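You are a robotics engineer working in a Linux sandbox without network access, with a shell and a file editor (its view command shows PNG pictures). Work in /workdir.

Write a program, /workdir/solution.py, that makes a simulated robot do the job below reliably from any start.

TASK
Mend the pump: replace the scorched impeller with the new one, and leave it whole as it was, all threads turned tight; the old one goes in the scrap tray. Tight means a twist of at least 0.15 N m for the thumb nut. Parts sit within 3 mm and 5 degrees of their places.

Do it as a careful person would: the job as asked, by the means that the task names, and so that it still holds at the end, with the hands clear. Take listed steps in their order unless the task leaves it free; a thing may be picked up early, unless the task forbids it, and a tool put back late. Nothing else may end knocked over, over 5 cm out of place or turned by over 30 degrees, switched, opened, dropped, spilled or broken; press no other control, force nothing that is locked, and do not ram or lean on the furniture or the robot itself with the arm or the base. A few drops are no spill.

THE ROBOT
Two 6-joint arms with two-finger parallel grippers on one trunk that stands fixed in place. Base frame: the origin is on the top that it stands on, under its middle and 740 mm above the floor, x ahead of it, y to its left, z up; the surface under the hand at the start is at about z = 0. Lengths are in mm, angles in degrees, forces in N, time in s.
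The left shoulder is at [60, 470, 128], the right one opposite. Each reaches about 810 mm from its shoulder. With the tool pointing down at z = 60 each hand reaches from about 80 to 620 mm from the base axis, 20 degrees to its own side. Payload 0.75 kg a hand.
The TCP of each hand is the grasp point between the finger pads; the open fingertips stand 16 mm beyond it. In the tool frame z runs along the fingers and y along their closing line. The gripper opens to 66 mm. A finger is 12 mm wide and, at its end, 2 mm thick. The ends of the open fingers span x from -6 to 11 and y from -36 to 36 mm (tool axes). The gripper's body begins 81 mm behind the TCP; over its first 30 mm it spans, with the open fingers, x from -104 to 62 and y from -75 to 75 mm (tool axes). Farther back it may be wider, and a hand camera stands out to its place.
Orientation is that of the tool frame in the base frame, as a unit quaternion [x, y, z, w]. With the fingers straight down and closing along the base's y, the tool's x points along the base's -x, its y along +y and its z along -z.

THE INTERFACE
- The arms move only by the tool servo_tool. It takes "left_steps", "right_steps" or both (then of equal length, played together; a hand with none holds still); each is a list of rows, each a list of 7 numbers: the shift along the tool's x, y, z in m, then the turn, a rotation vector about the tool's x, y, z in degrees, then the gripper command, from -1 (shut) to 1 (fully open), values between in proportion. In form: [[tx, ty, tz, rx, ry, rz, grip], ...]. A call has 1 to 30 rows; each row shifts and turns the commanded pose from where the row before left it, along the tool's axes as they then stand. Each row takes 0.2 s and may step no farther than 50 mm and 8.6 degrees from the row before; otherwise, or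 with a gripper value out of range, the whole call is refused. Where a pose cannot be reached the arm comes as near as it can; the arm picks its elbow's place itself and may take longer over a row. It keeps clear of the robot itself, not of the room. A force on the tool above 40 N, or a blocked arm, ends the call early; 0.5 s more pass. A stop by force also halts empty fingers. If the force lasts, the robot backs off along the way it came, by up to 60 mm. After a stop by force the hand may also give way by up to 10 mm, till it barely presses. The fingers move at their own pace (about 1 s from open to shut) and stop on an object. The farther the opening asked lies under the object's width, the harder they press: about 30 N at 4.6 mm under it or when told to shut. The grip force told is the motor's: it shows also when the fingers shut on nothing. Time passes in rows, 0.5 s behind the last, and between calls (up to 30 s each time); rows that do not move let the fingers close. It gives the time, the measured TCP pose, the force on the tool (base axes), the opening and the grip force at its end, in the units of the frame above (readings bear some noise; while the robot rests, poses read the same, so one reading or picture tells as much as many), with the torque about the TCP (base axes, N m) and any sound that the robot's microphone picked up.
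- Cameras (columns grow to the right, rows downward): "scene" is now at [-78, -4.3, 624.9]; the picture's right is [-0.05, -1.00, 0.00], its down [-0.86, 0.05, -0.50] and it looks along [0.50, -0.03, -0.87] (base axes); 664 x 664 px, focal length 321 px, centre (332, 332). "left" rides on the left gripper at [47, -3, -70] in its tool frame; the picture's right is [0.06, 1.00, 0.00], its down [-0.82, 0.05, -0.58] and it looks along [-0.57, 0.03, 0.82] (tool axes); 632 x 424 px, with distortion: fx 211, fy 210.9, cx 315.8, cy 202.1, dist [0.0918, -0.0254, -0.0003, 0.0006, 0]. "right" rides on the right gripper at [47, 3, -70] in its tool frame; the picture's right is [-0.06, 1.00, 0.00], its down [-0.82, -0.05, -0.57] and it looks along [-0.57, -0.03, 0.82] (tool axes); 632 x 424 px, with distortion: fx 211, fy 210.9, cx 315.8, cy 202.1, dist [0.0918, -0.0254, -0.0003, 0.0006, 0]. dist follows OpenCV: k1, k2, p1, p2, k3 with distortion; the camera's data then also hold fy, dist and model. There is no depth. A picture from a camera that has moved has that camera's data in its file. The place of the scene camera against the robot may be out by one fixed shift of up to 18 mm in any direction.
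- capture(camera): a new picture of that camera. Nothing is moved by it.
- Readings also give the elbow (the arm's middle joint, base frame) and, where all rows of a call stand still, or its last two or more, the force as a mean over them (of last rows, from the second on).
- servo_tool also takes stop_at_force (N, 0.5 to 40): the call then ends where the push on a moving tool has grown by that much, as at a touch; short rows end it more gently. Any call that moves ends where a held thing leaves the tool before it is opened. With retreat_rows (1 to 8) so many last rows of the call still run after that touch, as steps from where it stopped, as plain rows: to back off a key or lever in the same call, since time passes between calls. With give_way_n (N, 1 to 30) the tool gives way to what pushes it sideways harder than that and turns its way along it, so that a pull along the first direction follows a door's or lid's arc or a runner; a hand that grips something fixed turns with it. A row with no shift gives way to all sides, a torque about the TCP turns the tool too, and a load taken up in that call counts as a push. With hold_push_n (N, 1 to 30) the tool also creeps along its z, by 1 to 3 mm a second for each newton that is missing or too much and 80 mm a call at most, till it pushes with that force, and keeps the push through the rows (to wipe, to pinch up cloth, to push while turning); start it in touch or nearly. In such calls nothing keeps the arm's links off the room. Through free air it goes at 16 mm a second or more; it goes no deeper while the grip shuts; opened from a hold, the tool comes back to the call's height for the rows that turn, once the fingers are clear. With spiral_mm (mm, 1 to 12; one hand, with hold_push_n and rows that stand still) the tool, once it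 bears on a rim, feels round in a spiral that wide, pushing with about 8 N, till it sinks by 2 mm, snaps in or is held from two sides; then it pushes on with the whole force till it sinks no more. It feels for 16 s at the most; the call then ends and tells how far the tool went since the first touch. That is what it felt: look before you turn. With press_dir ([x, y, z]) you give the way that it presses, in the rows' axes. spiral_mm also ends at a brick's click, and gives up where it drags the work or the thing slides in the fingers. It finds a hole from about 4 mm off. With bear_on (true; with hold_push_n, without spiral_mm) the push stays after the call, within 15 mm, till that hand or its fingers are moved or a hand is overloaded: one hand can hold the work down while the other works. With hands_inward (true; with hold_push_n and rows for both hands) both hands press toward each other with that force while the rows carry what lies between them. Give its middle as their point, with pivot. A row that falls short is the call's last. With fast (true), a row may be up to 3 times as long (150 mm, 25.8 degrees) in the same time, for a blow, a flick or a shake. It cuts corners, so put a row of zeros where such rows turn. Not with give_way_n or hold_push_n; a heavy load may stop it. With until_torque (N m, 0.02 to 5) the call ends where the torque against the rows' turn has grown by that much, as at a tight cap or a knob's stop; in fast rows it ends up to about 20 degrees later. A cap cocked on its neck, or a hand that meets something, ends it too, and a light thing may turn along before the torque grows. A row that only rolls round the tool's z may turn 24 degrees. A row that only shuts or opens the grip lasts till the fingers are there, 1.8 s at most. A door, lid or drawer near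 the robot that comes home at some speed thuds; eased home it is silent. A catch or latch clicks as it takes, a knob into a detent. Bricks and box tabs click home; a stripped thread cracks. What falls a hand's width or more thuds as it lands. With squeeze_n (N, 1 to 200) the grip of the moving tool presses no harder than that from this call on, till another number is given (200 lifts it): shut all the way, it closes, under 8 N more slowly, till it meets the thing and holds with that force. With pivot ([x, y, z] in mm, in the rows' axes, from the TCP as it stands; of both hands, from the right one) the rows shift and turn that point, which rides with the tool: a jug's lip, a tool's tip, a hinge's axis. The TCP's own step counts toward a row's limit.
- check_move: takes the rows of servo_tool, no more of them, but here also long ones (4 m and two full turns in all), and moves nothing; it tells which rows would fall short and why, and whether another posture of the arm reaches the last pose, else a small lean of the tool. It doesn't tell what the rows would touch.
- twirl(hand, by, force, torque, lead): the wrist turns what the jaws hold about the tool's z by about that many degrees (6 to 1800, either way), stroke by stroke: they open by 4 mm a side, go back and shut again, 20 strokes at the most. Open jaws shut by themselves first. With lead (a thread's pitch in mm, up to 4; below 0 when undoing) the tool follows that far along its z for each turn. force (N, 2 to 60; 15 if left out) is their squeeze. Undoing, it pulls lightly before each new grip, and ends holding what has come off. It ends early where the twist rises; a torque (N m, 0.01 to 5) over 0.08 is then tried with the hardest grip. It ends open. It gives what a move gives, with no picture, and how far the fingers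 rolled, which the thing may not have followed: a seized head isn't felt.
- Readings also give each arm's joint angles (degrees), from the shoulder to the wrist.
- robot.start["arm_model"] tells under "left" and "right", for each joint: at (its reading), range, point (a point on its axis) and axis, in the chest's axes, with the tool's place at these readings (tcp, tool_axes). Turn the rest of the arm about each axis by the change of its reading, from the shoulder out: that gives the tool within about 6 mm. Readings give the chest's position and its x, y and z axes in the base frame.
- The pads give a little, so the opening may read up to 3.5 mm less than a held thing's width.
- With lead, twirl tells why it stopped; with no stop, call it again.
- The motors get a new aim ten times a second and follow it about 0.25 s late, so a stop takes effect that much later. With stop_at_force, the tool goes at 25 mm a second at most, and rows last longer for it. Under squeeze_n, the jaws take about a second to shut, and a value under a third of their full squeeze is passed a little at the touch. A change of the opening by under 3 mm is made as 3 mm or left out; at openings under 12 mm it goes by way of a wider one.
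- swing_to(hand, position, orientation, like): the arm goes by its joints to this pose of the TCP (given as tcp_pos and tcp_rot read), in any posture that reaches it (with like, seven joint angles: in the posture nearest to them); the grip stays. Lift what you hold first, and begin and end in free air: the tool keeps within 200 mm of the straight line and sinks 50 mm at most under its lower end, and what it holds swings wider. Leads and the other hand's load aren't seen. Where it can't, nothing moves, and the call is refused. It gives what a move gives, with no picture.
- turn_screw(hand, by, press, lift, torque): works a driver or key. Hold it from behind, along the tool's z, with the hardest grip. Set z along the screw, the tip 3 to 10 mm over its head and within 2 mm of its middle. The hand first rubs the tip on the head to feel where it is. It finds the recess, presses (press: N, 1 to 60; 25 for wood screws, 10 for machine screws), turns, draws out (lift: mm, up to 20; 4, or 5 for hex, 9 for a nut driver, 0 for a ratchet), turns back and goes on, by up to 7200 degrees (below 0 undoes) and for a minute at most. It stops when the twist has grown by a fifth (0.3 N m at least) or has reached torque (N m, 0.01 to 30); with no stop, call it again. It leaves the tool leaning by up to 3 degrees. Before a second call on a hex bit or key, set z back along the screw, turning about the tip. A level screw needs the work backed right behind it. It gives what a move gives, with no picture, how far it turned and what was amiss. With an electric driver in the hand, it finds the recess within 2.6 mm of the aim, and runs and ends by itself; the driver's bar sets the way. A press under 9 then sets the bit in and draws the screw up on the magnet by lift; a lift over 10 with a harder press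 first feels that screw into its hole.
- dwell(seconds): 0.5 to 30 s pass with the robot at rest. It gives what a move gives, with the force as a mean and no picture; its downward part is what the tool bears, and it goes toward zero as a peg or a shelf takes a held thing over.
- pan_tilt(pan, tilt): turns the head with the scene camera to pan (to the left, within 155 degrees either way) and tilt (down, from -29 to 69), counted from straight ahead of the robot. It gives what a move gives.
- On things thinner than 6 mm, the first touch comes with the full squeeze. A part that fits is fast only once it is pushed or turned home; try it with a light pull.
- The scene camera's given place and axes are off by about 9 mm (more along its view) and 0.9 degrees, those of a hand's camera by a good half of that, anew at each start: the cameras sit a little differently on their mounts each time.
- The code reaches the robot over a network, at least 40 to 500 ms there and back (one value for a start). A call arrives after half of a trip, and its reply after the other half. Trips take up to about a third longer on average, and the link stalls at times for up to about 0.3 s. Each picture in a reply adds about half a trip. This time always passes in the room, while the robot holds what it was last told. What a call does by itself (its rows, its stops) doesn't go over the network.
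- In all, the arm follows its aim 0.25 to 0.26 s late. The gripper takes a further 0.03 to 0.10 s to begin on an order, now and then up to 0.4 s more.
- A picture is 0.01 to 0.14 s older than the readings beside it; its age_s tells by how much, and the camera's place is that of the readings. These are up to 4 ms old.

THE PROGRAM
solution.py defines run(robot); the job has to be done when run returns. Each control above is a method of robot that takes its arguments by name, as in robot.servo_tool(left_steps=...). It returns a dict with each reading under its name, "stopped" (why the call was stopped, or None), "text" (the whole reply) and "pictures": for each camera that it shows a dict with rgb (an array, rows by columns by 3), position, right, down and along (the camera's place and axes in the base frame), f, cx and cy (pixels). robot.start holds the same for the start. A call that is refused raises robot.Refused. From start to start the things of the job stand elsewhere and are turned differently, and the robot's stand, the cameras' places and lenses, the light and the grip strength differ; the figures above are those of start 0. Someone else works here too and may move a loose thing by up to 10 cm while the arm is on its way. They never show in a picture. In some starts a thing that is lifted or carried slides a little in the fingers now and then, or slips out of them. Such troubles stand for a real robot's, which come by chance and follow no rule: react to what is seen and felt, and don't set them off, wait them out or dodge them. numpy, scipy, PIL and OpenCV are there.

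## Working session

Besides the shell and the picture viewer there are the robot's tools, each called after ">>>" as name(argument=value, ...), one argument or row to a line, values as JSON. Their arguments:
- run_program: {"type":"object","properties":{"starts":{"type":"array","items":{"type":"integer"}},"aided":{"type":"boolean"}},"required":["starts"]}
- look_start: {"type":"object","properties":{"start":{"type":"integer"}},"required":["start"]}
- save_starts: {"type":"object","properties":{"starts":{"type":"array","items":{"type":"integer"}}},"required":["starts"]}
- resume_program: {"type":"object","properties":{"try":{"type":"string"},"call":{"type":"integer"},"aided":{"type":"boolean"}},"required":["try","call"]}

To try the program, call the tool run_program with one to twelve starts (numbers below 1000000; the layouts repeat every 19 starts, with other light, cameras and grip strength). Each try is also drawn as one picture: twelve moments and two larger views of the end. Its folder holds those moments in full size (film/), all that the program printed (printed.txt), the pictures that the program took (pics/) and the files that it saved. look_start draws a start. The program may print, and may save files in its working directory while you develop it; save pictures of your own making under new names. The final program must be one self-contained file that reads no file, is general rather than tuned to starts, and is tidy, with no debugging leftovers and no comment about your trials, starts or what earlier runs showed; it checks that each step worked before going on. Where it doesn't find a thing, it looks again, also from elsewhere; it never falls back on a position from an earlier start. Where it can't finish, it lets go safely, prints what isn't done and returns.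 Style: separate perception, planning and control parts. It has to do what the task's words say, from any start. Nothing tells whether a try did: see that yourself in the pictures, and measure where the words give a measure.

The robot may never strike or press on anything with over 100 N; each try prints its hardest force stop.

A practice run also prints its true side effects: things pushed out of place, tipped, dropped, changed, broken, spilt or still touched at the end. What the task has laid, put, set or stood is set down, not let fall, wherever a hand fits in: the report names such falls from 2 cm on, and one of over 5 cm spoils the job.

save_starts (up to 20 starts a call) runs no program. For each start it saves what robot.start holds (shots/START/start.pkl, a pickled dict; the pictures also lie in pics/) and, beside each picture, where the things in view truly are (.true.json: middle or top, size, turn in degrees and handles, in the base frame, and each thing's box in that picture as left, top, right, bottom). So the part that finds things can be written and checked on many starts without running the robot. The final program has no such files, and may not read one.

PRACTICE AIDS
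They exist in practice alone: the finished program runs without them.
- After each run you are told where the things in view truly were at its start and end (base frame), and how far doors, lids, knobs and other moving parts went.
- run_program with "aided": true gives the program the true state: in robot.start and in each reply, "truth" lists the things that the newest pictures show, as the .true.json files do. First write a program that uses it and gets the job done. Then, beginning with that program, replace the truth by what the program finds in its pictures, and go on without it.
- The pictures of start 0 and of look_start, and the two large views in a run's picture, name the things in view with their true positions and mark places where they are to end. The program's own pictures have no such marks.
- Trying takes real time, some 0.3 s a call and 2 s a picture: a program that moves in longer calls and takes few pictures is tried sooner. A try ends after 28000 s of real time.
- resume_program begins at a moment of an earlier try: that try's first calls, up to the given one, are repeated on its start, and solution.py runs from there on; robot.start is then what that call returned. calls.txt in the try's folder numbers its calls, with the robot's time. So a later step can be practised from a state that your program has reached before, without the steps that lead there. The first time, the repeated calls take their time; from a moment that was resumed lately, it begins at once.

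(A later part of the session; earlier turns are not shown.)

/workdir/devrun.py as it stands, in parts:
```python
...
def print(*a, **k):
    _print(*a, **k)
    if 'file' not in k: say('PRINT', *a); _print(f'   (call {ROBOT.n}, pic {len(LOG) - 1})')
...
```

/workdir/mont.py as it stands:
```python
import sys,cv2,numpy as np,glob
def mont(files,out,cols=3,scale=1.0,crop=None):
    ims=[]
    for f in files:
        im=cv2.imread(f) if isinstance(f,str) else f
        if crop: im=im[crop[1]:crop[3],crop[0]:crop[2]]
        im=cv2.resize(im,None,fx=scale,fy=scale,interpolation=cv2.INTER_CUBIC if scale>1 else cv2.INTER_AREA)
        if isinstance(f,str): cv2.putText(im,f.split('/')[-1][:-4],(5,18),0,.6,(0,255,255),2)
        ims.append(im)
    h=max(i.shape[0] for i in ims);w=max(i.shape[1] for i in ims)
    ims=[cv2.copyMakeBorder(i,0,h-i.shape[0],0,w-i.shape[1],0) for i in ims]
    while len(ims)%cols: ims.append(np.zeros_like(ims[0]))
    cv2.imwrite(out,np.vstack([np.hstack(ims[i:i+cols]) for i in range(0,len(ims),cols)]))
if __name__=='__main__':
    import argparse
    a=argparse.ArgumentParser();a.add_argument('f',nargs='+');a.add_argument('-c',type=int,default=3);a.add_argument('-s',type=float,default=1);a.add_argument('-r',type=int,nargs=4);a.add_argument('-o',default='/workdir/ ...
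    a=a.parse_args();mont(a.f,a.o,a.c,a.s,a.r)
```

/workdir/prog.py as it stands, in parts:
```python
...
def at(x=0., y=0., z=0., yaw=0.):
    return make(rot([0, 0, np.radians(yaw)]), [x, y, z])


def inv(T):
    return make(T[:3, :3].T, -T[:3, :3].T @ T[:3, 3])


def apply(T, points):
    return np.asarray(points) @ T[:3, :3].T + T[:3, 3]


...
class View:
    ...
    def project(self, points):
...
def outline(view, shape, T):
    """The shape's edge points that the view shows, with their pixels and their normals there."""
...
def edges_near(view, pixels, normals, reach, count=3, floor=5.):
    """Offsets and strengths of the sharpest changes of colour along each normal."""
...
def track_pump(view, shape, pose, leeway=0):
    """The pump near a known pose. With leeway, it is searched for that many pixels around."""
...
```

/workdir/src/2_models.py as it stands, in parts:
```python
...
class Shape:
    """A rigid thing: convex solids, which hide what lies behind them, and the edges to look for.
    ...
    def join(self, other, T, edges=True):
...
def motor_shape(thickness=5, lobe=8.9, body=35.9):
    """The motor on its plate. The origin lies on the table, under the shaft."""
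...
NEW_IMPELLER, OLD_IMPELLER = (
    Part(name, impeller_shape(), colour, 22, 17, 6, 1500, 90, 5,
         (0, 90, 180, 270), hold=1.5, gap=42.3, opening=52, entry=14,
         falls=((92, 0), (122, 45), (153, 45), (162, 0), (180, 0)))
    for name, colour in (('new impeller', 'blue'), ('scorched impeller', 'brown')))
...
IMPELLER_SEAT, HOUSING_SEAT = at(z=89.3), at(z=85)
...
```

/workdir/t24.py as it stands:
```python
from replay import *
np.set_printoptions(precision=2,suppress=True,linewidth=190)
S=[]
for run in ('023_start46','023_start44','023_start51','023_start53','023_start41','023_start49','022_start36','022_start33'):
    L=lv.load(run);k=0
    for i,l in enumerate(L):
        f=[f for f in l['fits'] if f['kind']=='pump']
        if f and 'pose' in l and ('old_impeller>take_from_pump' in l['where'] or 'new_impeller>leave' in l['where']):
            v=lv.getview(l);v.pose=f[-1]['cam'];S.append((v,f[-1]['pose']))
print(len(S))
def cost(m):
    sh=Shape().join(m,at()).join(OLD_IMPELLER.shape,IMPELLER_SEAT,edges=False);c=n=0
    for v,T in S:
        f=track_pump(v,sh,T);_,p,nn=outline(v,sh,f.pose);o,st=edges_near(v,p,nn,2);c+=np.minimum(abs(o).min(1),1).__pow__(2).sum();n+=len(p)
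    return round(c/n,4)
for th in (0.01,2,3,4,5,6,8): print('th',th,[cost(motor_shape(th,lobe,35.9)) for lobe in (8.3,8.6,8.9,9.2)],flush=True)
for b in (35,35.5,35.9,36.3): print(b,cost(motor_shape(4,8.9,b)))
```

```bash
cd /workdir; cat >> t24.py <<'E'
E
python - <<'E'
src=open('/workdir/t24.py').read().split("def cost")[0]
exec(src)
def keep(m,mask):
    m.points,m.tangents,m.backs=m.points[mask],m.tangents[mask],m.backs[mask];return m
for lobe in (8.7,8.8,8.9):
    m=motor_shape(5,lobe,35.9);m=keep(m,m.points[:,2]!=80)
    sh=Shape().join(m,at()).join(OLD_IMPELLER.shape,IMPELLER_SEAT,edges=False)
    P=[track_pump(v,sh,T).pose for v,T in S];row=[]
    for th in np.arange(1,9,1.):
        b=motor_shape(th,lobe,35.9);b=keep(b,b.points[:,2]==85-th);b.flanks=[];O=[]
        for (v,_),T in zip(S,P):
            eye=apply(inv(T),v.eye)
            q,p,nn=outline(v,b,T)
            if not len(p): continue
            top=v.project(apply(T,q+[0,0,th]));wide=abs(((top-p)*nn).sum(1))/th>.3
            if wide.any():
                o,st=edges_near(v,p[wide],nn[wide],2);O+=list(abs(o).min(1))
        O=np.array(O);row.append((O<.4).mean())
    print(lobe,len(O),np.array(row))
E
python lv.py 023_start40 226 228 -c 2 -s 5 -r 250 170 420 340 -n
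```

```text
29
8.7 3 [0.11 0.09 0.36 0.36 0.4  0.67 0.33 0.33]
8.8 3 [0.12 0.27 0.36 0.55 0.33 0.5  0.33 0.33]
8.9 3 [0.31 0.36 0.36 0.27 0.43 0.33 0.33 0.33]
```

View /workdir/v/a.png

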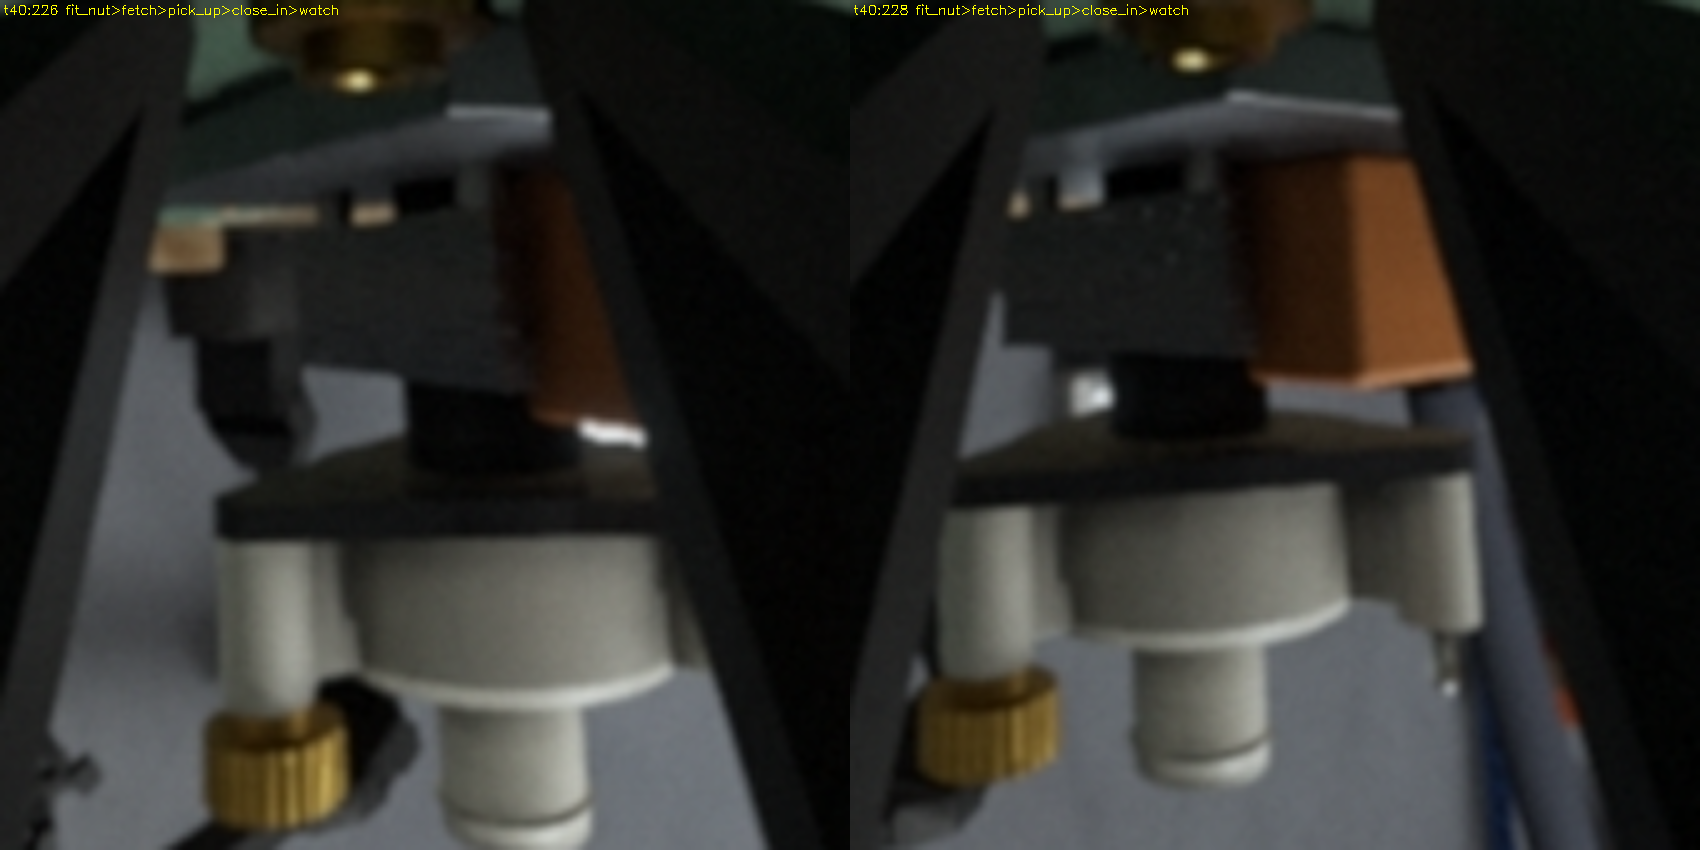

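```bash
cd /workdir; wc -l src/*; cat src/1_geometry.py src/2_models.py
```

```text
  147 src/1_geometry.py
  249 src/2_models.py
  330 src/3_perception.py
  250 src/4_control.py
  265 src/5_planning.py
  640 src/6_job.py
 1881 total
"""Mends the pump.

The three thumb nuts and the housing come off and are parked on the mat, the scorched impeller goes
into the scrap tray, the new one is pushed onto the shaft, and housing and nuts go back on.

The scene camera tells roughly where things are. For all close work, edge models of the parts are
fitted to the hand camera's pictures, and the pump is the reference that corrects the arms' readings.
Lengths are in mm and angles in degrees; a pose is a 4 x 4 matrix.
"""
import itertools
from dataclasses import dataclass, field
from typing import NamedTuple

import cv2
import numpy as np
from scipy.spatial import cKDTree
from scipy.spatial.transform import Rotation


class Trouble(Exception):
    """The job cannot be finished."""


class Mishap(Trouble):
    """A step went wrong, but may be tried again."""


class Slip(Mishap):
    """A thing has left the fingers."""

    def __init__(self, thing):
        super().__init__(f'the {thing.part.name} slipped out of the fingers')
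        self.thing = thing


class PumpLost(Mishap):
    """The pump is not seen where it stood."""


# ======================================================================================== geometry

def rot(v):
    return cv2.Rodrigues(np.asarray(v, float))[0]


def rotvec(R):
    return Rotation.from_matrix(R).as_rotvec()


def make(R, p):
    T = np.eye(4)
    T[:3, :3], T[:3, 3] = R, p
    return T


def at(x=0., y=0., z=0., yaw=0.):
    return make(rot([0, 0, np.radians(yaw)]), [x, y, z])


def inv(T):
    return make(T[:3, :3].T, -T[:3, :3].T @ T[:3, 3])


def apply(T, points):
    return np.asarray(points) @ T[:3, :3].T + T[:3, 3]


def unit(v):
    return np.asarray(v, float) / np.linalg.norm(v, axis=-1, keepdims=True)


def beyond(values, limit):
    """By how much each value exceeds the limit, either way."""
    return values - np.clip(values, -limit, limit)


def shifted(T, d):
    return make(T[:3, :3], T[:3, 3] + d)


def raised(T, height):
    return shifted(T, [0, 0, height])


def backed(T, distance):
    """The tool drawn back along its fingers."""
    return T @ at(z=-distance)


def pitched(angle):
    return make(rot([0, np.radians(angle), 0]), 0)


def nudged(T, x, centre):
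    """T shifted by x[:3] and turned about centre by x[3:] (radians), all in its own frame."""
    R = rot(x[3:])
    return T @ make(R, centre - R @ centre + x[:3])


def offset(A, B):
    """The shift and the turn that lead from pose A to pose B, in the outer frame's axes."""
    return np.r_[B[:3, 3] - A[:3, 3], np.degrees(rotvec(B[:3, :3] @ A[:3, :3].T))]


def within(error, tolerance):
    """Whether an offset keeps to a tolerance: sideways, in height, in tilt and in yaw."""
    sizes = np.hypot(*error[:2]), abs(error[2]), np.hypot(*error[3:5]), abs(error[5])
    return bool(np.all(np.less(sizes, tolerance)))


def apart(A, B):
    return float(np.hypot(*(A[:2, 3] - B[:2, 3])))


def yaw_of(T):
    return float(np.degrees(np.arctan2(T[1, 0] - T[0, 1], T[0, 0] + T[1, 1])))


def tilt_of(T):
    return float(np.degrees(np.arccos(np.clip(T[2, 2], -1, 1))))


def skew_of(grip):
    """By how much a grip (or a hold) differs from one that comes straight down on a thing."""
    return 180 - tilt_of(grip)


def upright(T):
    return at(*T[:3, 3], yaw_of(T))


def between(A, B, step, turn):
    """Poses on the straight way from A to B, at most step mm and turn degrees apart."""
    r, d = rotvec(A[:3, :3].T @ B[:3, :3]), B[:3, 3] - A[:3, 3]
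    n = int(np.ceil(max(np.linalg.norm(d) / step, np.degrees(np.linalg.norm(r)) / turn, 1)))
    return [make(A[:3, :3] @ rot(r * i / n), A[:3, 3] + d * i / n) for i in range(1, n + 1)]


def circle(radius, n, span=(0, 360)):
    a = np.radians(span[0] + (span[1] - span[0]) * (np.arange(n) + .5) / n)
    return radius * np.column_stack([np.cos(a), np.sin(a), 0 * a])


def rectangle(x, y, half_x, half_y):
    return np.array([[-1, -1], [1, -1], [1, 1], [-1, 1]]) * [half_x, half_y] + [x, y]


# ============================================================================= models of the things

class Shape:
    """A rigid thing: convex solids, which hide what lies behind them, and the edges to look for.

    Of a solid, the edges named are looked for: t for top, b for bottom, s for a cylinder's sides
    and o for its outline, which runs along the top on the far side and along the bottom on the near side.
    """

    def __init__(self):
        self.cylinders, self.prisms, self.hulls, self.flanks = [], [], [], []
        self.points, self.tangents, self.backs = np.zeros((3, 0, 3))

    def _add_edges(self, points, tangents, backs):
        """An edge counts only for an eye on the side that its back points to."""
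        self.points = np.vstack([self.points, points])
        self.tangents = np.vstack([self.tangents, tangents])
        self.backs = np.vstack([self.backs, backs])

    def _add_rim(self, points, tangents, drop):
        """A counter-clockwise edge, or the outline of a wall that drops from it."""
        inward = np.cross([0, 0, drop], tangents)
        self._add_edges(points, tangents, inward)
        if drop:
            self._add_edges(points - [0, 0, drop], tangents, -inward)

    def ring(self, centre, radius, n, span=(0, 360), drop=0):
        spokes = circle(1, n, span)
        self._add_rim(centre + radius * spokes, np.cross([0, 0, 1], spokes), drop)

    def line(self, a, b, n, drop=0):
        way = np.subtract(b, a)
        self._add_rim(a + np.outer((np.arange(n) + .5) / n, way), np.tile(unit(way), (n, 1)), drop)

    def cylinder(self, xy, radius, z0, z1, edges='', n=20, n_side=6):
        self.cylinders.append((inv(at(*xy)), radius, z0, z1))
        self.hulls.append(np.vstack([circle(radius, 16) + [*xy, z] for z in (z0, z1)]))
        for edge, z, drop in (('t', z1, 0), ('b', z0, 0), ('o', z1, z1 - z0)):
            if edge in edges:
                self.ring([*xy, z], radius, n, drop=drop)
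        if 's' in edges:
            self.flanks.append((at(*xy), radius, np.linspace(z0, z1, n_side + 2)[1:-1]))

    def prism(self, corners, z0, z1, edges='', n=20):
        """The corners run counter-clockwise."""
        a = np.array(corners, float)
        b = np.roll(a, -1, 0)
        normals = unit(np.cross(np.column_stack([b - a, np.zeros(len(a))]), [0, 0, 1]))
        self.prisms.append((np.vstack([normals, [0, 0, 1], [0, 0, -1]]),
                            np.r_[(normals[:, :2] * a).sum(1), z1, -z0]))
        self.hulls.append(np.array([[*p, z] for p in a for z in (z0, z1)]))
        if 't' in edges:
            for p, q in zip(a, b):
                self.line([*p, z1], [*q, z1], n)

    def join(self, other, T, edges=True):
        R = T[:3, :3]
        self.cylinders += [(F @ inv(T), *size) for F, *size in other.cylinders]
        self.prisms += [(N @ R.T, d + N @ R.T @ T[:3, 3]) for N, d in other.prisms]
        self.hulls += [apply(T, hull) for hull in other.hulls]
        if edges:
            self.flanks += [(T @ F, *size) for F, *size in other.flanks]
            self._add_edges(apply(T, other.points), other.tangents @ R.T, other.backs @ R.T)
        return self

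    def hides(self, points, eye, skin=.25):
        """Which of the points lie behind a solid, seen from the eye."""
        hidden = np.zeros(len(points), bool)
        for F, radius, z0, z1 in self.cylinders:
            p = apply(F, points)
            d = apply(F, eye) - p + 1e-9
            a, b = (d[:, :2] ** 2).sum(1), (p[:, :2] * d[:, :2]).sum(1)
            square = b * b - a * ((p[:, :2] ** 2).sum(1) - (radius - skin) ** 2)
            root = np.sqrt(np.maximum(square, 0))
            s0, s1 = (z0 + skin - p[:, 2]) / d[:, 2], (z1 - skin - p[:, 2]) / d[:, 2]
            enter = np.maximum(np.maximum((-b - root) / a, np.minimum(s0, s1)), 0)
            leave = np.minimum(np.minimum((-b + root) / a, np.maximum(s0, s1)), 1)
            hidden |= (square > 0) & (enter < leave)
        for N, d in self.prisms:
            rate = (eye - points) @ N.T + 1e-9
            s = (d - skin - points @ N.T) / rate
            enter = np.maximum(np.where(rate < 0, s, 0).max(1), 0)
            hidden |= enter < np.minimum(np.where(rate > 0, s, 1).min(1), 1)
        return hidden

    def edges(self, eye):
        """Points and tangents of the edges in sight from the eye."""
        counted = ((eye - self.points) * self.backs).sum(1) >= 0
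        points, tangents = [self.points[counted]], [self.tangents[counted]]
        for F, radius, heights in self.flanks:
            x, y, _ = apply(inv(F), eye)
            spread = np.arccos(radius / max(np.hypot(x, y), radius))
            for a in np.arctan2(y, x) + np.array([spread, -spread]):
                points.append(apply(F, [[radius * np.cos(a), radius * np.sin(a), z] for z in heights]))
                tangents.append(np.tile(F[:3, 2], (len(heights), 1)))
        points, tangents = np.vstack(points), np.vstack(tangents)
        seen = ~self.hides(points, eye)
        return points[seen], tangents[seen]


MAT_Z = 11.             # the top of the green mat, on which everything stands
TIP = 16.               # the fingertips lie this far beyond the TCP
STUD_ANGLES = (0, 115, -115)
STUDS = [48 * np.array([np.cos(a), np.sin(a)]) for a in np.radians(STUD_ANGLES)]
STUD_TOP = 123.
THREAD_LENGTH = 4.8     # a nut this far over its seat is off the thread


def motor_shape(thickness=5, lobe=8.9, body=35.9):
    """The motor on its plate. The origin lies on the table, under the shaft."""
    s = Shape()
    s.prism(rectangle(0, 0, 54.5, 69.35), MAT_Z, 24.4, 't', n=24)
    s.prism(rectangle(0, 0, 24, 30), 20, 55)
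    s.prism(rectangle(0, -44, 20, 16), 20, 58)
    corners = []
    for i in range(3):
        a, b, c = (STUDS[k % 3] for k in (i - 1, i, i + 1))
        normals = [unit([d[1], -d[0]]) for d in (b - a, c - b)]
        first, last = (np.degrees(np.arctan2(n[1], n[0])) for n in normals)
        s.ring([*b, 85], lobe, 8, (first, first + (last - first) % 360), thickness)
        for stretch in ((0, .22), (.78, 1)):
            s.line(*([*(b + (c - b) * t + lobe * normals[1]), 85] for t in stretch), 7, thickness)
        s.ring([0, 0, 85], body, 9, (last - 18, last + 18), thickness)
        corners += [b + lobe * n for n in (normals[0], unit(sum(normals)), normals[1])]
        s.cylinder(b, 2.44, 85, 119, 's', n_side=10)
        s.cylinder(b, 1.47, 119, STUD_TOP, 't', n=8)
    s.prism(corners, 85 - thickness, 85)
    s.cylinder([0, 0], body, 85 - thickness, 85)
    s.cylinder([0, 0], 27.75, 85, 88.26, 't', n=44)
    return s


def housing_shape():
    s = Shape()
    for stud, angle in zip(STUDS, STUD_ANGLES):
        s.cylinder(stud, 7.56, 0, 26.2, 'ts')
        s.ring([*stud, 26.2], 3.08, 12)
        s.prism(apply(at(yaw=angle), np.pad(rectangle(36, 0, 6, 2), ((0, 0), (0, 1))))[:, :2], 0, 24)
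    s.cylinder([0, 0], 32.6, 0, 3, 'b', n=60)
    s.cylinder([0, 0], 31, 3, 26.4, 'ts', n=60)
    s.cylinder([0, 0], 12.77, 26, 51, 's')
    s.cylinder([0, 0], 12.98, 51, 56.24, 't', n=36)
    s.ring([0, 0, 56.24], 9.83, 30)
    outlet = Shape()
    outlet.cylinder([0, 0], 9.49, 26, 62, 's', n_side=14)
    outlet.cylinder([0, 0], 10, 62, 68)
    return s.join(outlet, make(rot([0, -np.pi / 2, 0]), [0, 0, 12.75]))


def nut_shape():
    s = Shape()
    s.cylinder([0, 0], 11.37, 4.3, 14, 'tbs', n=36, n_side=3)
    s.cylinder([0, 0], 7, 0, 4.3, 'bs', n=22, n_side=2)
    for z in (0, 14):
        s.ring([0, 0, z], 2.7, 12)
    return s


def impeller_shape():
    s, vane = Shape(), Shape()
    s.cylinder([0, 0], 22.03, 0, 2.5, 'o', n=48)
    s.cylinder([0, 0], 7.4, 0, 15.8, 't', n=24)
    s.cylinder([0, 0], 6.31, 0, 17, 't')
    vane.prism(rectangle(13.72, 0, 7.72, 1.2), 0, 11.9)
    for y in (-1.2, 1.2):
        vane.line([8, y, 11.9], [20.5, y, 11.9], 6)
    for yaw in range(0, 360, 90):
        s.join(vane, at(yaw=yaw))
    return s


def tray_shape():
    s = Shape()
    for k in (1, -1):
        s.line([-50, 47.5 * k, 28], [50, 47.5 * k, 28], 20)
        s.line([60 * k, -38, 28], [60 * k, 38, 28], 16)
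    s.hulls.append(np.array([[*p, 28] for p in rectangle(0, 0, 60, 47.5)]))
    return s


def finger_shape(gap):
    """The fingers as the hand camera sees them, in the tool's frame."""
    s = Shape()
    corners = np.array([[8.42, 2.06, TIP], [8.42, -.1, TIP], [-1.34, -.1, TIP],
                        [-17.82, 4.56, -30], [13.76, 13.14, -10]]) + [0, gap / 2, 0]
    for side in (1, -1):
        c = corners * [1, side, 1]
        s.line(c[1], c[2], 6)
        s.line(c[0], c[4], 20)
        s.line(c[2], c[3], 30)
        s.hulls.append(c)
    return s


@dataclass(frozen=True, eq=False)
class Part:
    """A kind of loose thing. Its frame lies in the middle of its foot, z up."""
    name: str
    shape: Shape
    colour: str
    radius: float
    height: float
    middle: float           # the height of what the cameras mostly see of it
    area: float             # of what they see, in square mm
    symmetry: int           # it looks the same after a turn by this angle
    plumb: float            # a measured lean below this angle is put down to noise
    grips: tuple = ()       # the yaws of the tool at which it can be gripped
    hold: float = 0         # the height of the fingertips when they grip it
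    gap: float = 0          # the fingers' gap on it
    opening: float = 0      # and around it
    entry: float = 0        # it first meets the pump this far over its seat
    falls: tuple = ()       # the tilts at which it may lie after a fall, each with a turn about its axis

    @property
    def centre(self):
        return np.array([0, 0, self.middle])

    @property
    def hull(self):
        return np.vstack(self.shape.hulls)

    def laid(self, T, level=MAT_Z):
        """T raised or lowered till the part lies on the level."""
        return raised(T, level - apply(T, self.hull)[:, 2].min())

    def stood(self, T):
        """T made upright about the part's centre."""
        return at(*(apply(T, self.centre) - self.centre), yaw_of(T))


NUT = Part('thumb nut', nut_shape(), 'brass', 11.4, 14, 11, 480, 15, 11,
           tuple(range(0, 360, 15)), hold=4.8, gap=21.3, opening=32, entry=12,
           falls=((45, 0), (90, 0), (180, 0)))
HOUSING = Part('housing', housing_shape(), 'white', 62, 56, 26, 4500, 360, 0,
               (90, -90), hold=32, gap=23.8, opening=42, entry=38)
NEW_IMPELLER, OLD_IMPELLER = (
    Part(name, impeller_shape(), colour, 22, 17, 6, 1500, 90, 5,
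         (0, 90, 180, 270), hold=1.5, gap=42.3, opening=52, entry=14,
         falls=((92, 0), (122, 45), (153, 45), (162, 0), (180, 0)))
    for name, colour in (('new impeller', 'blue'), ('scorched impeller', 'brown')))
TRAY = Part('scrap tray', tray_shape(), 'red', 70, 28, 20, 11400, 180, 20)
TRAY_FLOOR = 4.

MOTOR = motor_shape()
MOTOR_CENTRE = np.array([0, 0, 100.])
IMPELLER_SEAT, HOUSING_SEAT = at(z=89.3), at(z=85)
NUT_SEATS = [at(*stud, 111, angle) for stud, angle in zip(STUDS, STUD_ANGLES)]
```

```bash
cd /workdir; cat src/3_perception.py
```

```text
# ====================================================================================== perception

MAT_TINT = np.array([.75, 1, .89])      # the mat's colour in white light
COLOURS = {
    'green': lambda r, g, b: (r < .88 * g) & (b < 1.03 * g) & (g > 20),
    'blue': lambda r, g, b: (b > 1.25 * g) & (b > 1.6 * r) & (b > 30),
    'red': lambda r, g, b: (r > 1.35 * g) & (b > .82 * g) & (r > 30),
    'brown': lambda r, g, b: (r > 1.33 * g) & (r < 2.2 * g) & (b > .55 * g) & (b < .84 * g) & (r > 25),
    'brass': lambda r, g, b: (r > .98 * g) & (r < 1.45 * g) & (b < np.where(g > 200, .72, .57) * g) & (r > 25),
    'white': lambda r, g, b: (abs(b - g) < .12 * g) & (abs(r - g) < .11 * g) & (g > 100),
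    'dark': lambda r, g, b: (r < 45) & (g < 45) & (b < 45),
}


def balanced(image):
    """The picture without its colour cast, which the mat gives away."""
    pixels = image[::4, ::4].reshape(-1, 3)
    r, g, b = pixels.T
    mat = pixels[(r < .85 * g) & (b < 1.03 * g) & (g > 30)]
    if len(mat) < 200:
        return image
    return image * (MAT_TINT / np.median(mat / mat[:, 1:2], 0)).astype(np.float32)


class View:
    """A picture with its lens, the camera's pose, and a mask of the pixels to leave out."""

    def __init__(self, picture):
        self.image = balanced(cv2.GaussianBlur(picture['rgb'].astype(np.float32), (0, 0), .6))
        self.focal = np.array([picture['f'], picture.get('fy', picture['f'])])
        self.centre = np.array([picture['cx'], picture['cy']])
        self.dist = np.array(picture.get('dist', np.zeros(5)), float)
        axes = np.column_stack([picture['right'], picture['down'], picture['along']])
        self.pose = make(Rotation.from_matrix(axes).as_matrix(), picture['position'])
        self.hidden = np.zeros(self.image.shape[:2], np.uint8)
        self._edge_maps = None

    @property
    def eye(self):
        return self.pose[:3, 3]

    def depth(self, points):
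        return (np.asarray(points) - self.eye) @ self.pose[:3, 2]

    def project(self, points):
        p = apply(inv(self.pose), points)
        x, y = np.clip(p[..., :2].T / np.maximum(p[..., 2], 1), -1.9, 1.9)
        k1, k2, p1, p2, k3 = self.dist
        r2 = x * x + y * y
        s = np.minimum(r2, 3.2)
        k = 1 + s * (k1 + s * (k2 + s * k3))
        u = x * k + 2 * p1 * x * y + p2 * (r2 + 2 * x * x)
        v = y * k + p1 * (r2 + 2 * y * y) + 2 * p2 * x * y
        return np.stack([u, v], -1) * self.focal + self.centre

    def rays(self, pixels):
        K = np.array([[self.focal[0], 0, self.centre[0]], [0, self.focal[1], self.centre[1]], [0, 0, 1]])
        xy = cv2.undistortPoints(np.asarray(pixels, float).reshape(-1, 1, 2), K, self.dist)[:, 0]
        return unit(np.column_stack([xy, np.ones(len(xy))])) @ self.pose[:3, :3].T

    def on_level(self, pixels, z):
        """Where the pixels' rays meet the level z."""
        rays = self.rays(pixels)
        return self.eye + rays * ((z - self.eye[2]) / np.minimum(rays[:, 2], -.05))[:, None]

    def shows(self, pixels, margin=3):
        size = np.array(self.hidden.shape[::-1])
        inside = ((pixels > margin) & (pixels < size - 1 - margin)).all(1)
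        u, v = np.where(inside[:, None], np.rint(pixels), 0).astype(int).T
        return inside & (self.hidden[v, u] == 0)

    def sample(self, pixels):
        u, v = np.moveaxis(np.asarray(pixels, np.float32), -1, 0).copy()
        return cv2.remap(self.image, u, v, cv2.INTER_LINEAR, borderMode=cv2.BORDER_REPLICATE)

    def mask(self, colour):
        return (COLOURS[colour](*np.moveaxis(self.image, -1, 0)) & (self.hidden == 0)).astype(np.uint8)

    def _hide(self, polygon):
        polygon = [np.rint(polygon).astype(np.int32)]
        cv2.fillPoly(self.hidden, polygon, 1)
        cv2.polylines(self.hidden, polygon, True, 1, 4)

    def hide(self, shape, T):
        for hull in shape.hulls:
            self._hide(cv2.convexHull(self.project(apply(T, hull)).astype(np.float32))[:, 0])

    def hide_fingers(self, tool, gap):
        for corners in finger_shape(gap).hulls:
            p = self.project(apply(tool, corners))
            self._hide([*p[:3], p[2] + 600 * unit(p[3] - p[2]), p[0] + 600 * unit(p[4] - p[0])])

    def edge_maps(self, bins=8):
        """For each direction, how clearly an edge with that normal passes near each pixel."""
        if self._edge_maps is None:
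            gx, gy = (cv2.Sobel(self.image, cv2.CV_32F, *d, scale=1 / 8) for d in ((1, 0), (0, 1)))
            xx, yy, xy = (gx * gx).sum(2), (gy * gy).sum(2), (gx * gy).sum(2)
            strength, angle = (xx + yy) / (xx + yy + 100), np.arctan2(2 * xy, xx - yy)
            self._edge_maps = []
            for k in range(bins):
                m = strength * np.maximum(np.cos(angle - 2 * np.pi * k / bins), 0) ** 2
                m = cv2.dilate(m.astype(np.float32), np.ones((2, 2), np.uint8))
                m = cv2.GaussianBlur(m, (0, 0), 1)
                self._edge_maps.append(m - .7 * cv2.blur(m, (15, 15)))
        return self._edge_maps


class Fit(NamedTuple):
    pose: np.ndarray
    share: float    # of the model's edge points that lie on edges of the picture
    count: int

    def holds(self, share, count=12):
        return self.share >= share and self.count >= count


def best_of(fits):
    return max(fits, key=lambda fit: fit.share * fit.count / (fit.count + 10), default=Fit(None, 0, 0))


def outline(view, shape, T):
    """The shape's edge points that the view shows, with their pixels and their normals there."""
    points, tangents = shape.edges(apply(inv(T), view.eye))
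    pixels = view.project(apply(T, points))
    along = view.project(apply(T, points + .1 * tangents)) - pixels
    keep = view.shows(pixels) & (np.hypot(*along.T) > .02) & (view.depth(apply(T, points)) > 10)
    return points[keep], pixels[keep], unit(along[keep])[:, ::-1] * [-1, 1]


def edges_near(view, pixels, normals, reach, count=3, floor=5.):
    """Offsets and strengths of the sharpest changes of colour along each normal."""
    s = np.arange(-reach - 1, reach + 1.01, .5)
    line = pixels[:, None] + s[None, :, None] * normals[:, None]
    along = (normals[:, ::-1] * [1, -1])[:, None]
    strip = sum(view.sample(line + k * along) for k in (-1, 0, 1)) / 3
    slope = np.linalg.norm(strip[:, 2:] - strip[:, :-2], axis=2)
    before, here, after = slope[:, :-2], slope[:, 1:-1], slope[:, 2:]
    peaks = np.where((here >= before) & (here > after) & (here > floor), here, 0)
    offsets = s[2:-2] + .25 * (before - after) / np.minimum(before - 2 * here + after, -1e-6)
    best = np.argsort(-peaks, 1)[:, :count]
    strengths = np.take_along_axis(peaks, best, 1)
    return np.where(strengths > 0, np.take_along_axis(offsets, best, 1), 1e3), strengths


def fit_edges(sights, T, centre, spread, reaches=(5, 3, 2, 1.5), prior=None):
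    """Moves pose T till the edges of each (view, shape) lie on those of the picture.

    spread tells how far off the prior (T if left out) may be: sideways, in height, tilt and yaw.
    reaches tells how many pixels around each edge are searched, round by round.
    """
    prior = T if prior is None else prior
    side, height, tilt, yaw = spread
    stiffness = 1 / np.r_[side, side, height, np.radians([tilt, tilt, yaw])] ** 2
    for reach in reaches:
        seen = [(view, *outline(view, shape, T)) for view, shape in sights]
        seen = [sight for sight in seen if len(sight[1])]
        if sum(len(sight[1]) for sight in seen) < 8:
            return Fit(T, 0, 0)
        pixels, normals = (np.vstack([sight[k] for sight in seen]) for k in (2, 3))
        offsets, strengths = map(np.vstack, zip(*[edges_near(v, p, n, reach) for v, _, p, n in seen]))

        def across(pose):
            moved = np.vstack([view.project(apply(pose, points)) for view, points, *_ in seen])
            return ((moved - pixels) * normals).sum(1)

        J = np.column_stack([across(nudged(T, d, centre)) / d.sum() for d in np.diag([.05] * 3 + [1e-3] * 3)])
        for width in np.geomspace(reach * .6, max(.45, reach * .15), 6):
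            gaps = offsets - across(T)[:, None]
            scores = strengths / (strengths + 15) / (1 + (gaps / width) ** 2) ** 2
            chosen = np.arange(len(gaps)), scores.argmax(1)
            miss, weight = gaps[chosen], scores[chosen] / width ** 2
            back = inv(T) @ prior
            pull = np.r_[apply(back, centre) - centre, rotvec(back[:3, :3])]
            step = np.linalg.solve(J.T @ (J * weight[:, None]) + np.diag(stiffness),
                                   J.T @ (weight * miss) + stiffness * pull)
            T = nudged(T, step, centre)
    hits = abs(miss) < .8
    return Fit(T, float(hits.mean()), int(hits.sum()))


def slide(view, shape, poses, centre, radius, keep=4):
    """Slides each pose's outline over the picture by up to radius pixels; gives the best poses."""
    maps = [np.pad(m, radius) for m in view.edge_maps()]
    size, found = 2 * radius + 1, []
    for T in poses:
        _, pixels, normals = outline(view, shape, T)
        if len(pixels) < 8:
            continue
        bins = np.rint(np.arctan2(normals[:, 1], normals[:, 0]) / np.pi * len(maps)).astype(int) % len(maps)
        score = sum(maps[k][v:v + size, u:u + size] for (u, v), k in zip(np.rint(pixels).astype(int), bins))
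        dv, du = np.unravel_index(score.argmax(), score.shape)
        middle = apply(T, centre)
        ray = view.rays(view.project(middle) + [du - radius, dv - radius])[0]
        moved = view.eye + ray * view.depth(middle) / view.depth(view.eye + ray)
        found.append((score.max() / (len(pixels) + 10), shifted(T, moved - middle)))
    return [T for _, T in sorted(found, key=lambda item: -item[0])[:keep]]


def along_sight(view, T, centre, distances):
    ray = unit(apply(T, centre) - view.eye)
    return [shifted(T, ray * d) for d in distances]


def colour_places(view, part, least=.2):
    """Poses for the part, upright on the mat, wherever a patch of its colour has a likely size."""
    mask = cv2.morphologyEx(view.mask(part.colour), cv2.MORPH_CLOSE, np.ones((3, 3), np.uint8))
    places = []
    for contour in cv2.findContours(mask, cv2.RETR_EXTERNAL, cv2.CHAIN_APPROX_NONE)[0]:
        if len(contour) < 8:
            continue
        rim = view.on_level(contour[:, 0], MAT_Z + part.middle)[:, :2].astype(np.float32)
        middle, (length, width), yaw = cv2.minAreaRect(rim)
        if length < width:
            length, width, yaw = width, length, yaw + 90
        if least < cv2.contourArea(rim) / part.area < 3 and length < 4 * min(width, part.radius):
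            places.append(at(*middle, MAT_Z, yaw))
    return places


def find_mat(view):
    """The pose and the half sizes of the green mat; its x axis points away from the robot."""
    contours = cv2.findContours(view.mask('green'), cv2.RETR_EXTERNAL, cv2.CHAIN_APPROX_NONE)[0]
    if not contours:
        return None
    rim = view.on_level(max(contours, key=cv2.contourArea)[:, 0], MAT_Z)
    middle, size, yaw = cv2.minAreaRect(rim[:, :2].astype(np.float32))
    quarters = round(yaw / 90)
    half = np.roll(size, quarters) / 2
    return (at(*middle, MAT_Z, yaw - 90 * quarters), half) if half.min() > 100 else None


def find_pump(view, shape, is_on_mat):
    """The whole pump in a picture from afar, found by its white housing."""
    fits = []
    for place in colour_places(view, HOUSING):
        top = view.on_level(view.project(apply(place, HOUSING.centre)), HOUSING_SEAT[2, 3] + HOUSING.middle)[0]
        if is_on_mat(top):
            turns = [at(*top[:2], 0, yaw) for yaw in range(0, 360, 10)]
            fits += [fit_edges([(view, shape)], T, MOTOR_CENTRE, (10, 10, 1, 10), (3, 2, 1.5))
                     for T in slide(view, shape, turns, MOTOR_CENTRE, 12, keep=6)]
    return best_of(fits)


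def find_pump_near(view, shape, pose):
    """The pump, whole or not, in a picture from afar, up to two hands' widths from a pose."""
    turns = [pose @ at(x, y, 0, yaw) for x in (-60, 60) for y in (-60, 60) for yaw in range(-48, 49, 8)]
    return best_of(fit_edges([(view, shape)], T, MOTOR_CENTRE, (10, 10, 1, 10), (3, 2, 1.5))
                   for T in slide(view, shape, [pose, *turns], MOTOR_CENTRE, 40, keep=10))


def track_pump(view, shape, pose, leeway=0):
    """The pump near a known pose. With leeway, it is searched for that many pixels around."""
    if not leeway:
        return fit_edges([(view, shape)], pose, MOTOR_CENTRE, (3, 3, .8, 1.5), (6, 4, 2, 1.5))
    turns = [T @ at(yaw=yaw) for T in along_sight(view, pose, MOTOR_CENTRE, range(-24, 25, 8))
             for yaw in (-9, -4.5, 0, 4.5, 9)]
    return best_of(fit_edges([(view, shape)], T, MOTOR_CENTRE, (30, 30, 10, 20), (6, 4, 2, 1.5))
                   for T in slide(view, shape, turns, MOTOR_CENTRE, leeway))


def track_part(view, part, pose, spread, leeway=0):
    """A part near a known pose. With leeway, it is also searched for that many pixels around."""
    seeds = [pose]
    if leeway:
        seeds += slide(view, part.shape, along_sight(view, pose, part.centre, (-6, 0, 6)), part.centre, leeway, 2)
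    return best_of(fit_edges([(view, part.shape)], T, part.centre, spread) for T in seeds)


def levelled(view, part, fit):
    """The fit made upright, unless the part clearly leans."""
    if fit.count and tilt_of(fit.pose) < part.plumb:
        return track_part(view, part, part.stood(fit.pose), (5, 5, .3, 5))
    return fit


def fallen_poses(view, part, place):
    """The ways in which the part may lie on the mat after a fall, in the line of sight to the place."""
    pixel, poses = view.project(apply(place, part.centre)), []
    for (tilt, spin), yaw in itertools.product(part.falls, range(0, 360, 15)):
        T = part.laid(at(yaw=yaw) @ pitched(tilt) @ at(yaw=spin))
        middle = apply(T, part.centre)
        poses.append(shifted(T, view.on_level(pixel, middle[2])[0] - middle))
    return poses


def find_part(view, part, place):
    """A part near a place, however it lies. It is taken to stand upright unless another pose fits clearly better."""
    def best_fit(poses, tilt, keep):
        return best_of(fit_edges([(view, part.shape)], T, part.centre, (10, 10, tilt, 15), (6, 5, 4, 3, 2, 1.5))
                       for T in slide(view, part.shape, poses, part.centre, 30, keep))

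    places = along_sight(view, place, part.centre, (-6, 2, 10))
    best = best_fit([T @ at(yaw=yaw) for T in places for yaw in range(0, part.symmetry, 6)], 1, 6)
    if best.count and not best.holds(.82):
        turns = [at(yaw=yaw_of(inv(place) @ best.pose) + yaw) for yaw in (-12, -6, 0, 6, 12)]
        leans = np.vstack([circle(np.radians(angle), n) for angle, n in ((3, 4), (8, 6), (16, 8), (28, 10))])
        leaning = best_fit([nudged(T @ turn, np.r_[0, 0, 0, lean], part.centre)
                            for T in places[:2] for turn in turns for lean in leans], 12, 6)
        if leaning.count and leaning.count > best.count * (1 + tilt_of(leaning.pose) / 100):
            best = leaning
    if not best.holds(.92):
        fallen = best_fit(fallen_poses(view, part, place), 8, 16)
        if fallen.count * fallen.share > 1.15 * best.count * best.share:
            best = fallen
    return levelled(view, part, best)


def colour_share(view, part, pose):
    """How much of the part's outline, as far as it is in sight, is filled with its colour."""
    inside = np.zeros_like(view.hidden)
    for hull in part.shape.hulls:
        cv2.fillConvexPoly(inside, cv2.convexHull(np.rint(view.project(apply(pose, hull))).astype(np.int32)), 1)
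    inside &= view.hidden == 0
    return (inside & view.mask(part.colour)).sum() / max(inside.sum(), 1)


def clutter(view):
    """Points of the mat's level where the picture shows something other than mat or a dark arm."""
    free = cv2.dilate(view.mask('dark'), np.ones((5, 5), np.uint8)) | view.mask('green')
    return view.on_level(np.argwhere(free == 0)[:, ::-1], MAT_Z)[:, :2]


def find_fingers(sights):
    """Where the fingers truly are, in the frame of the tool as read; sights are (view, gap)."""
    sights = [(view, finger_shape(gap)) for view, gap in sights]
    (view, shape), tips, told = sights[-1], np.array([0, 0, 10.]), np.eye(4)
    seeds = slide(view, shape, along_sight(view, told, tips, range(-16, 21, 2)), tips, 35)
    return best_of(fit_edges(sights, T, view.eye, (6, 6, .4, .4), (4, 3, 2), told) for T in seeds)
```

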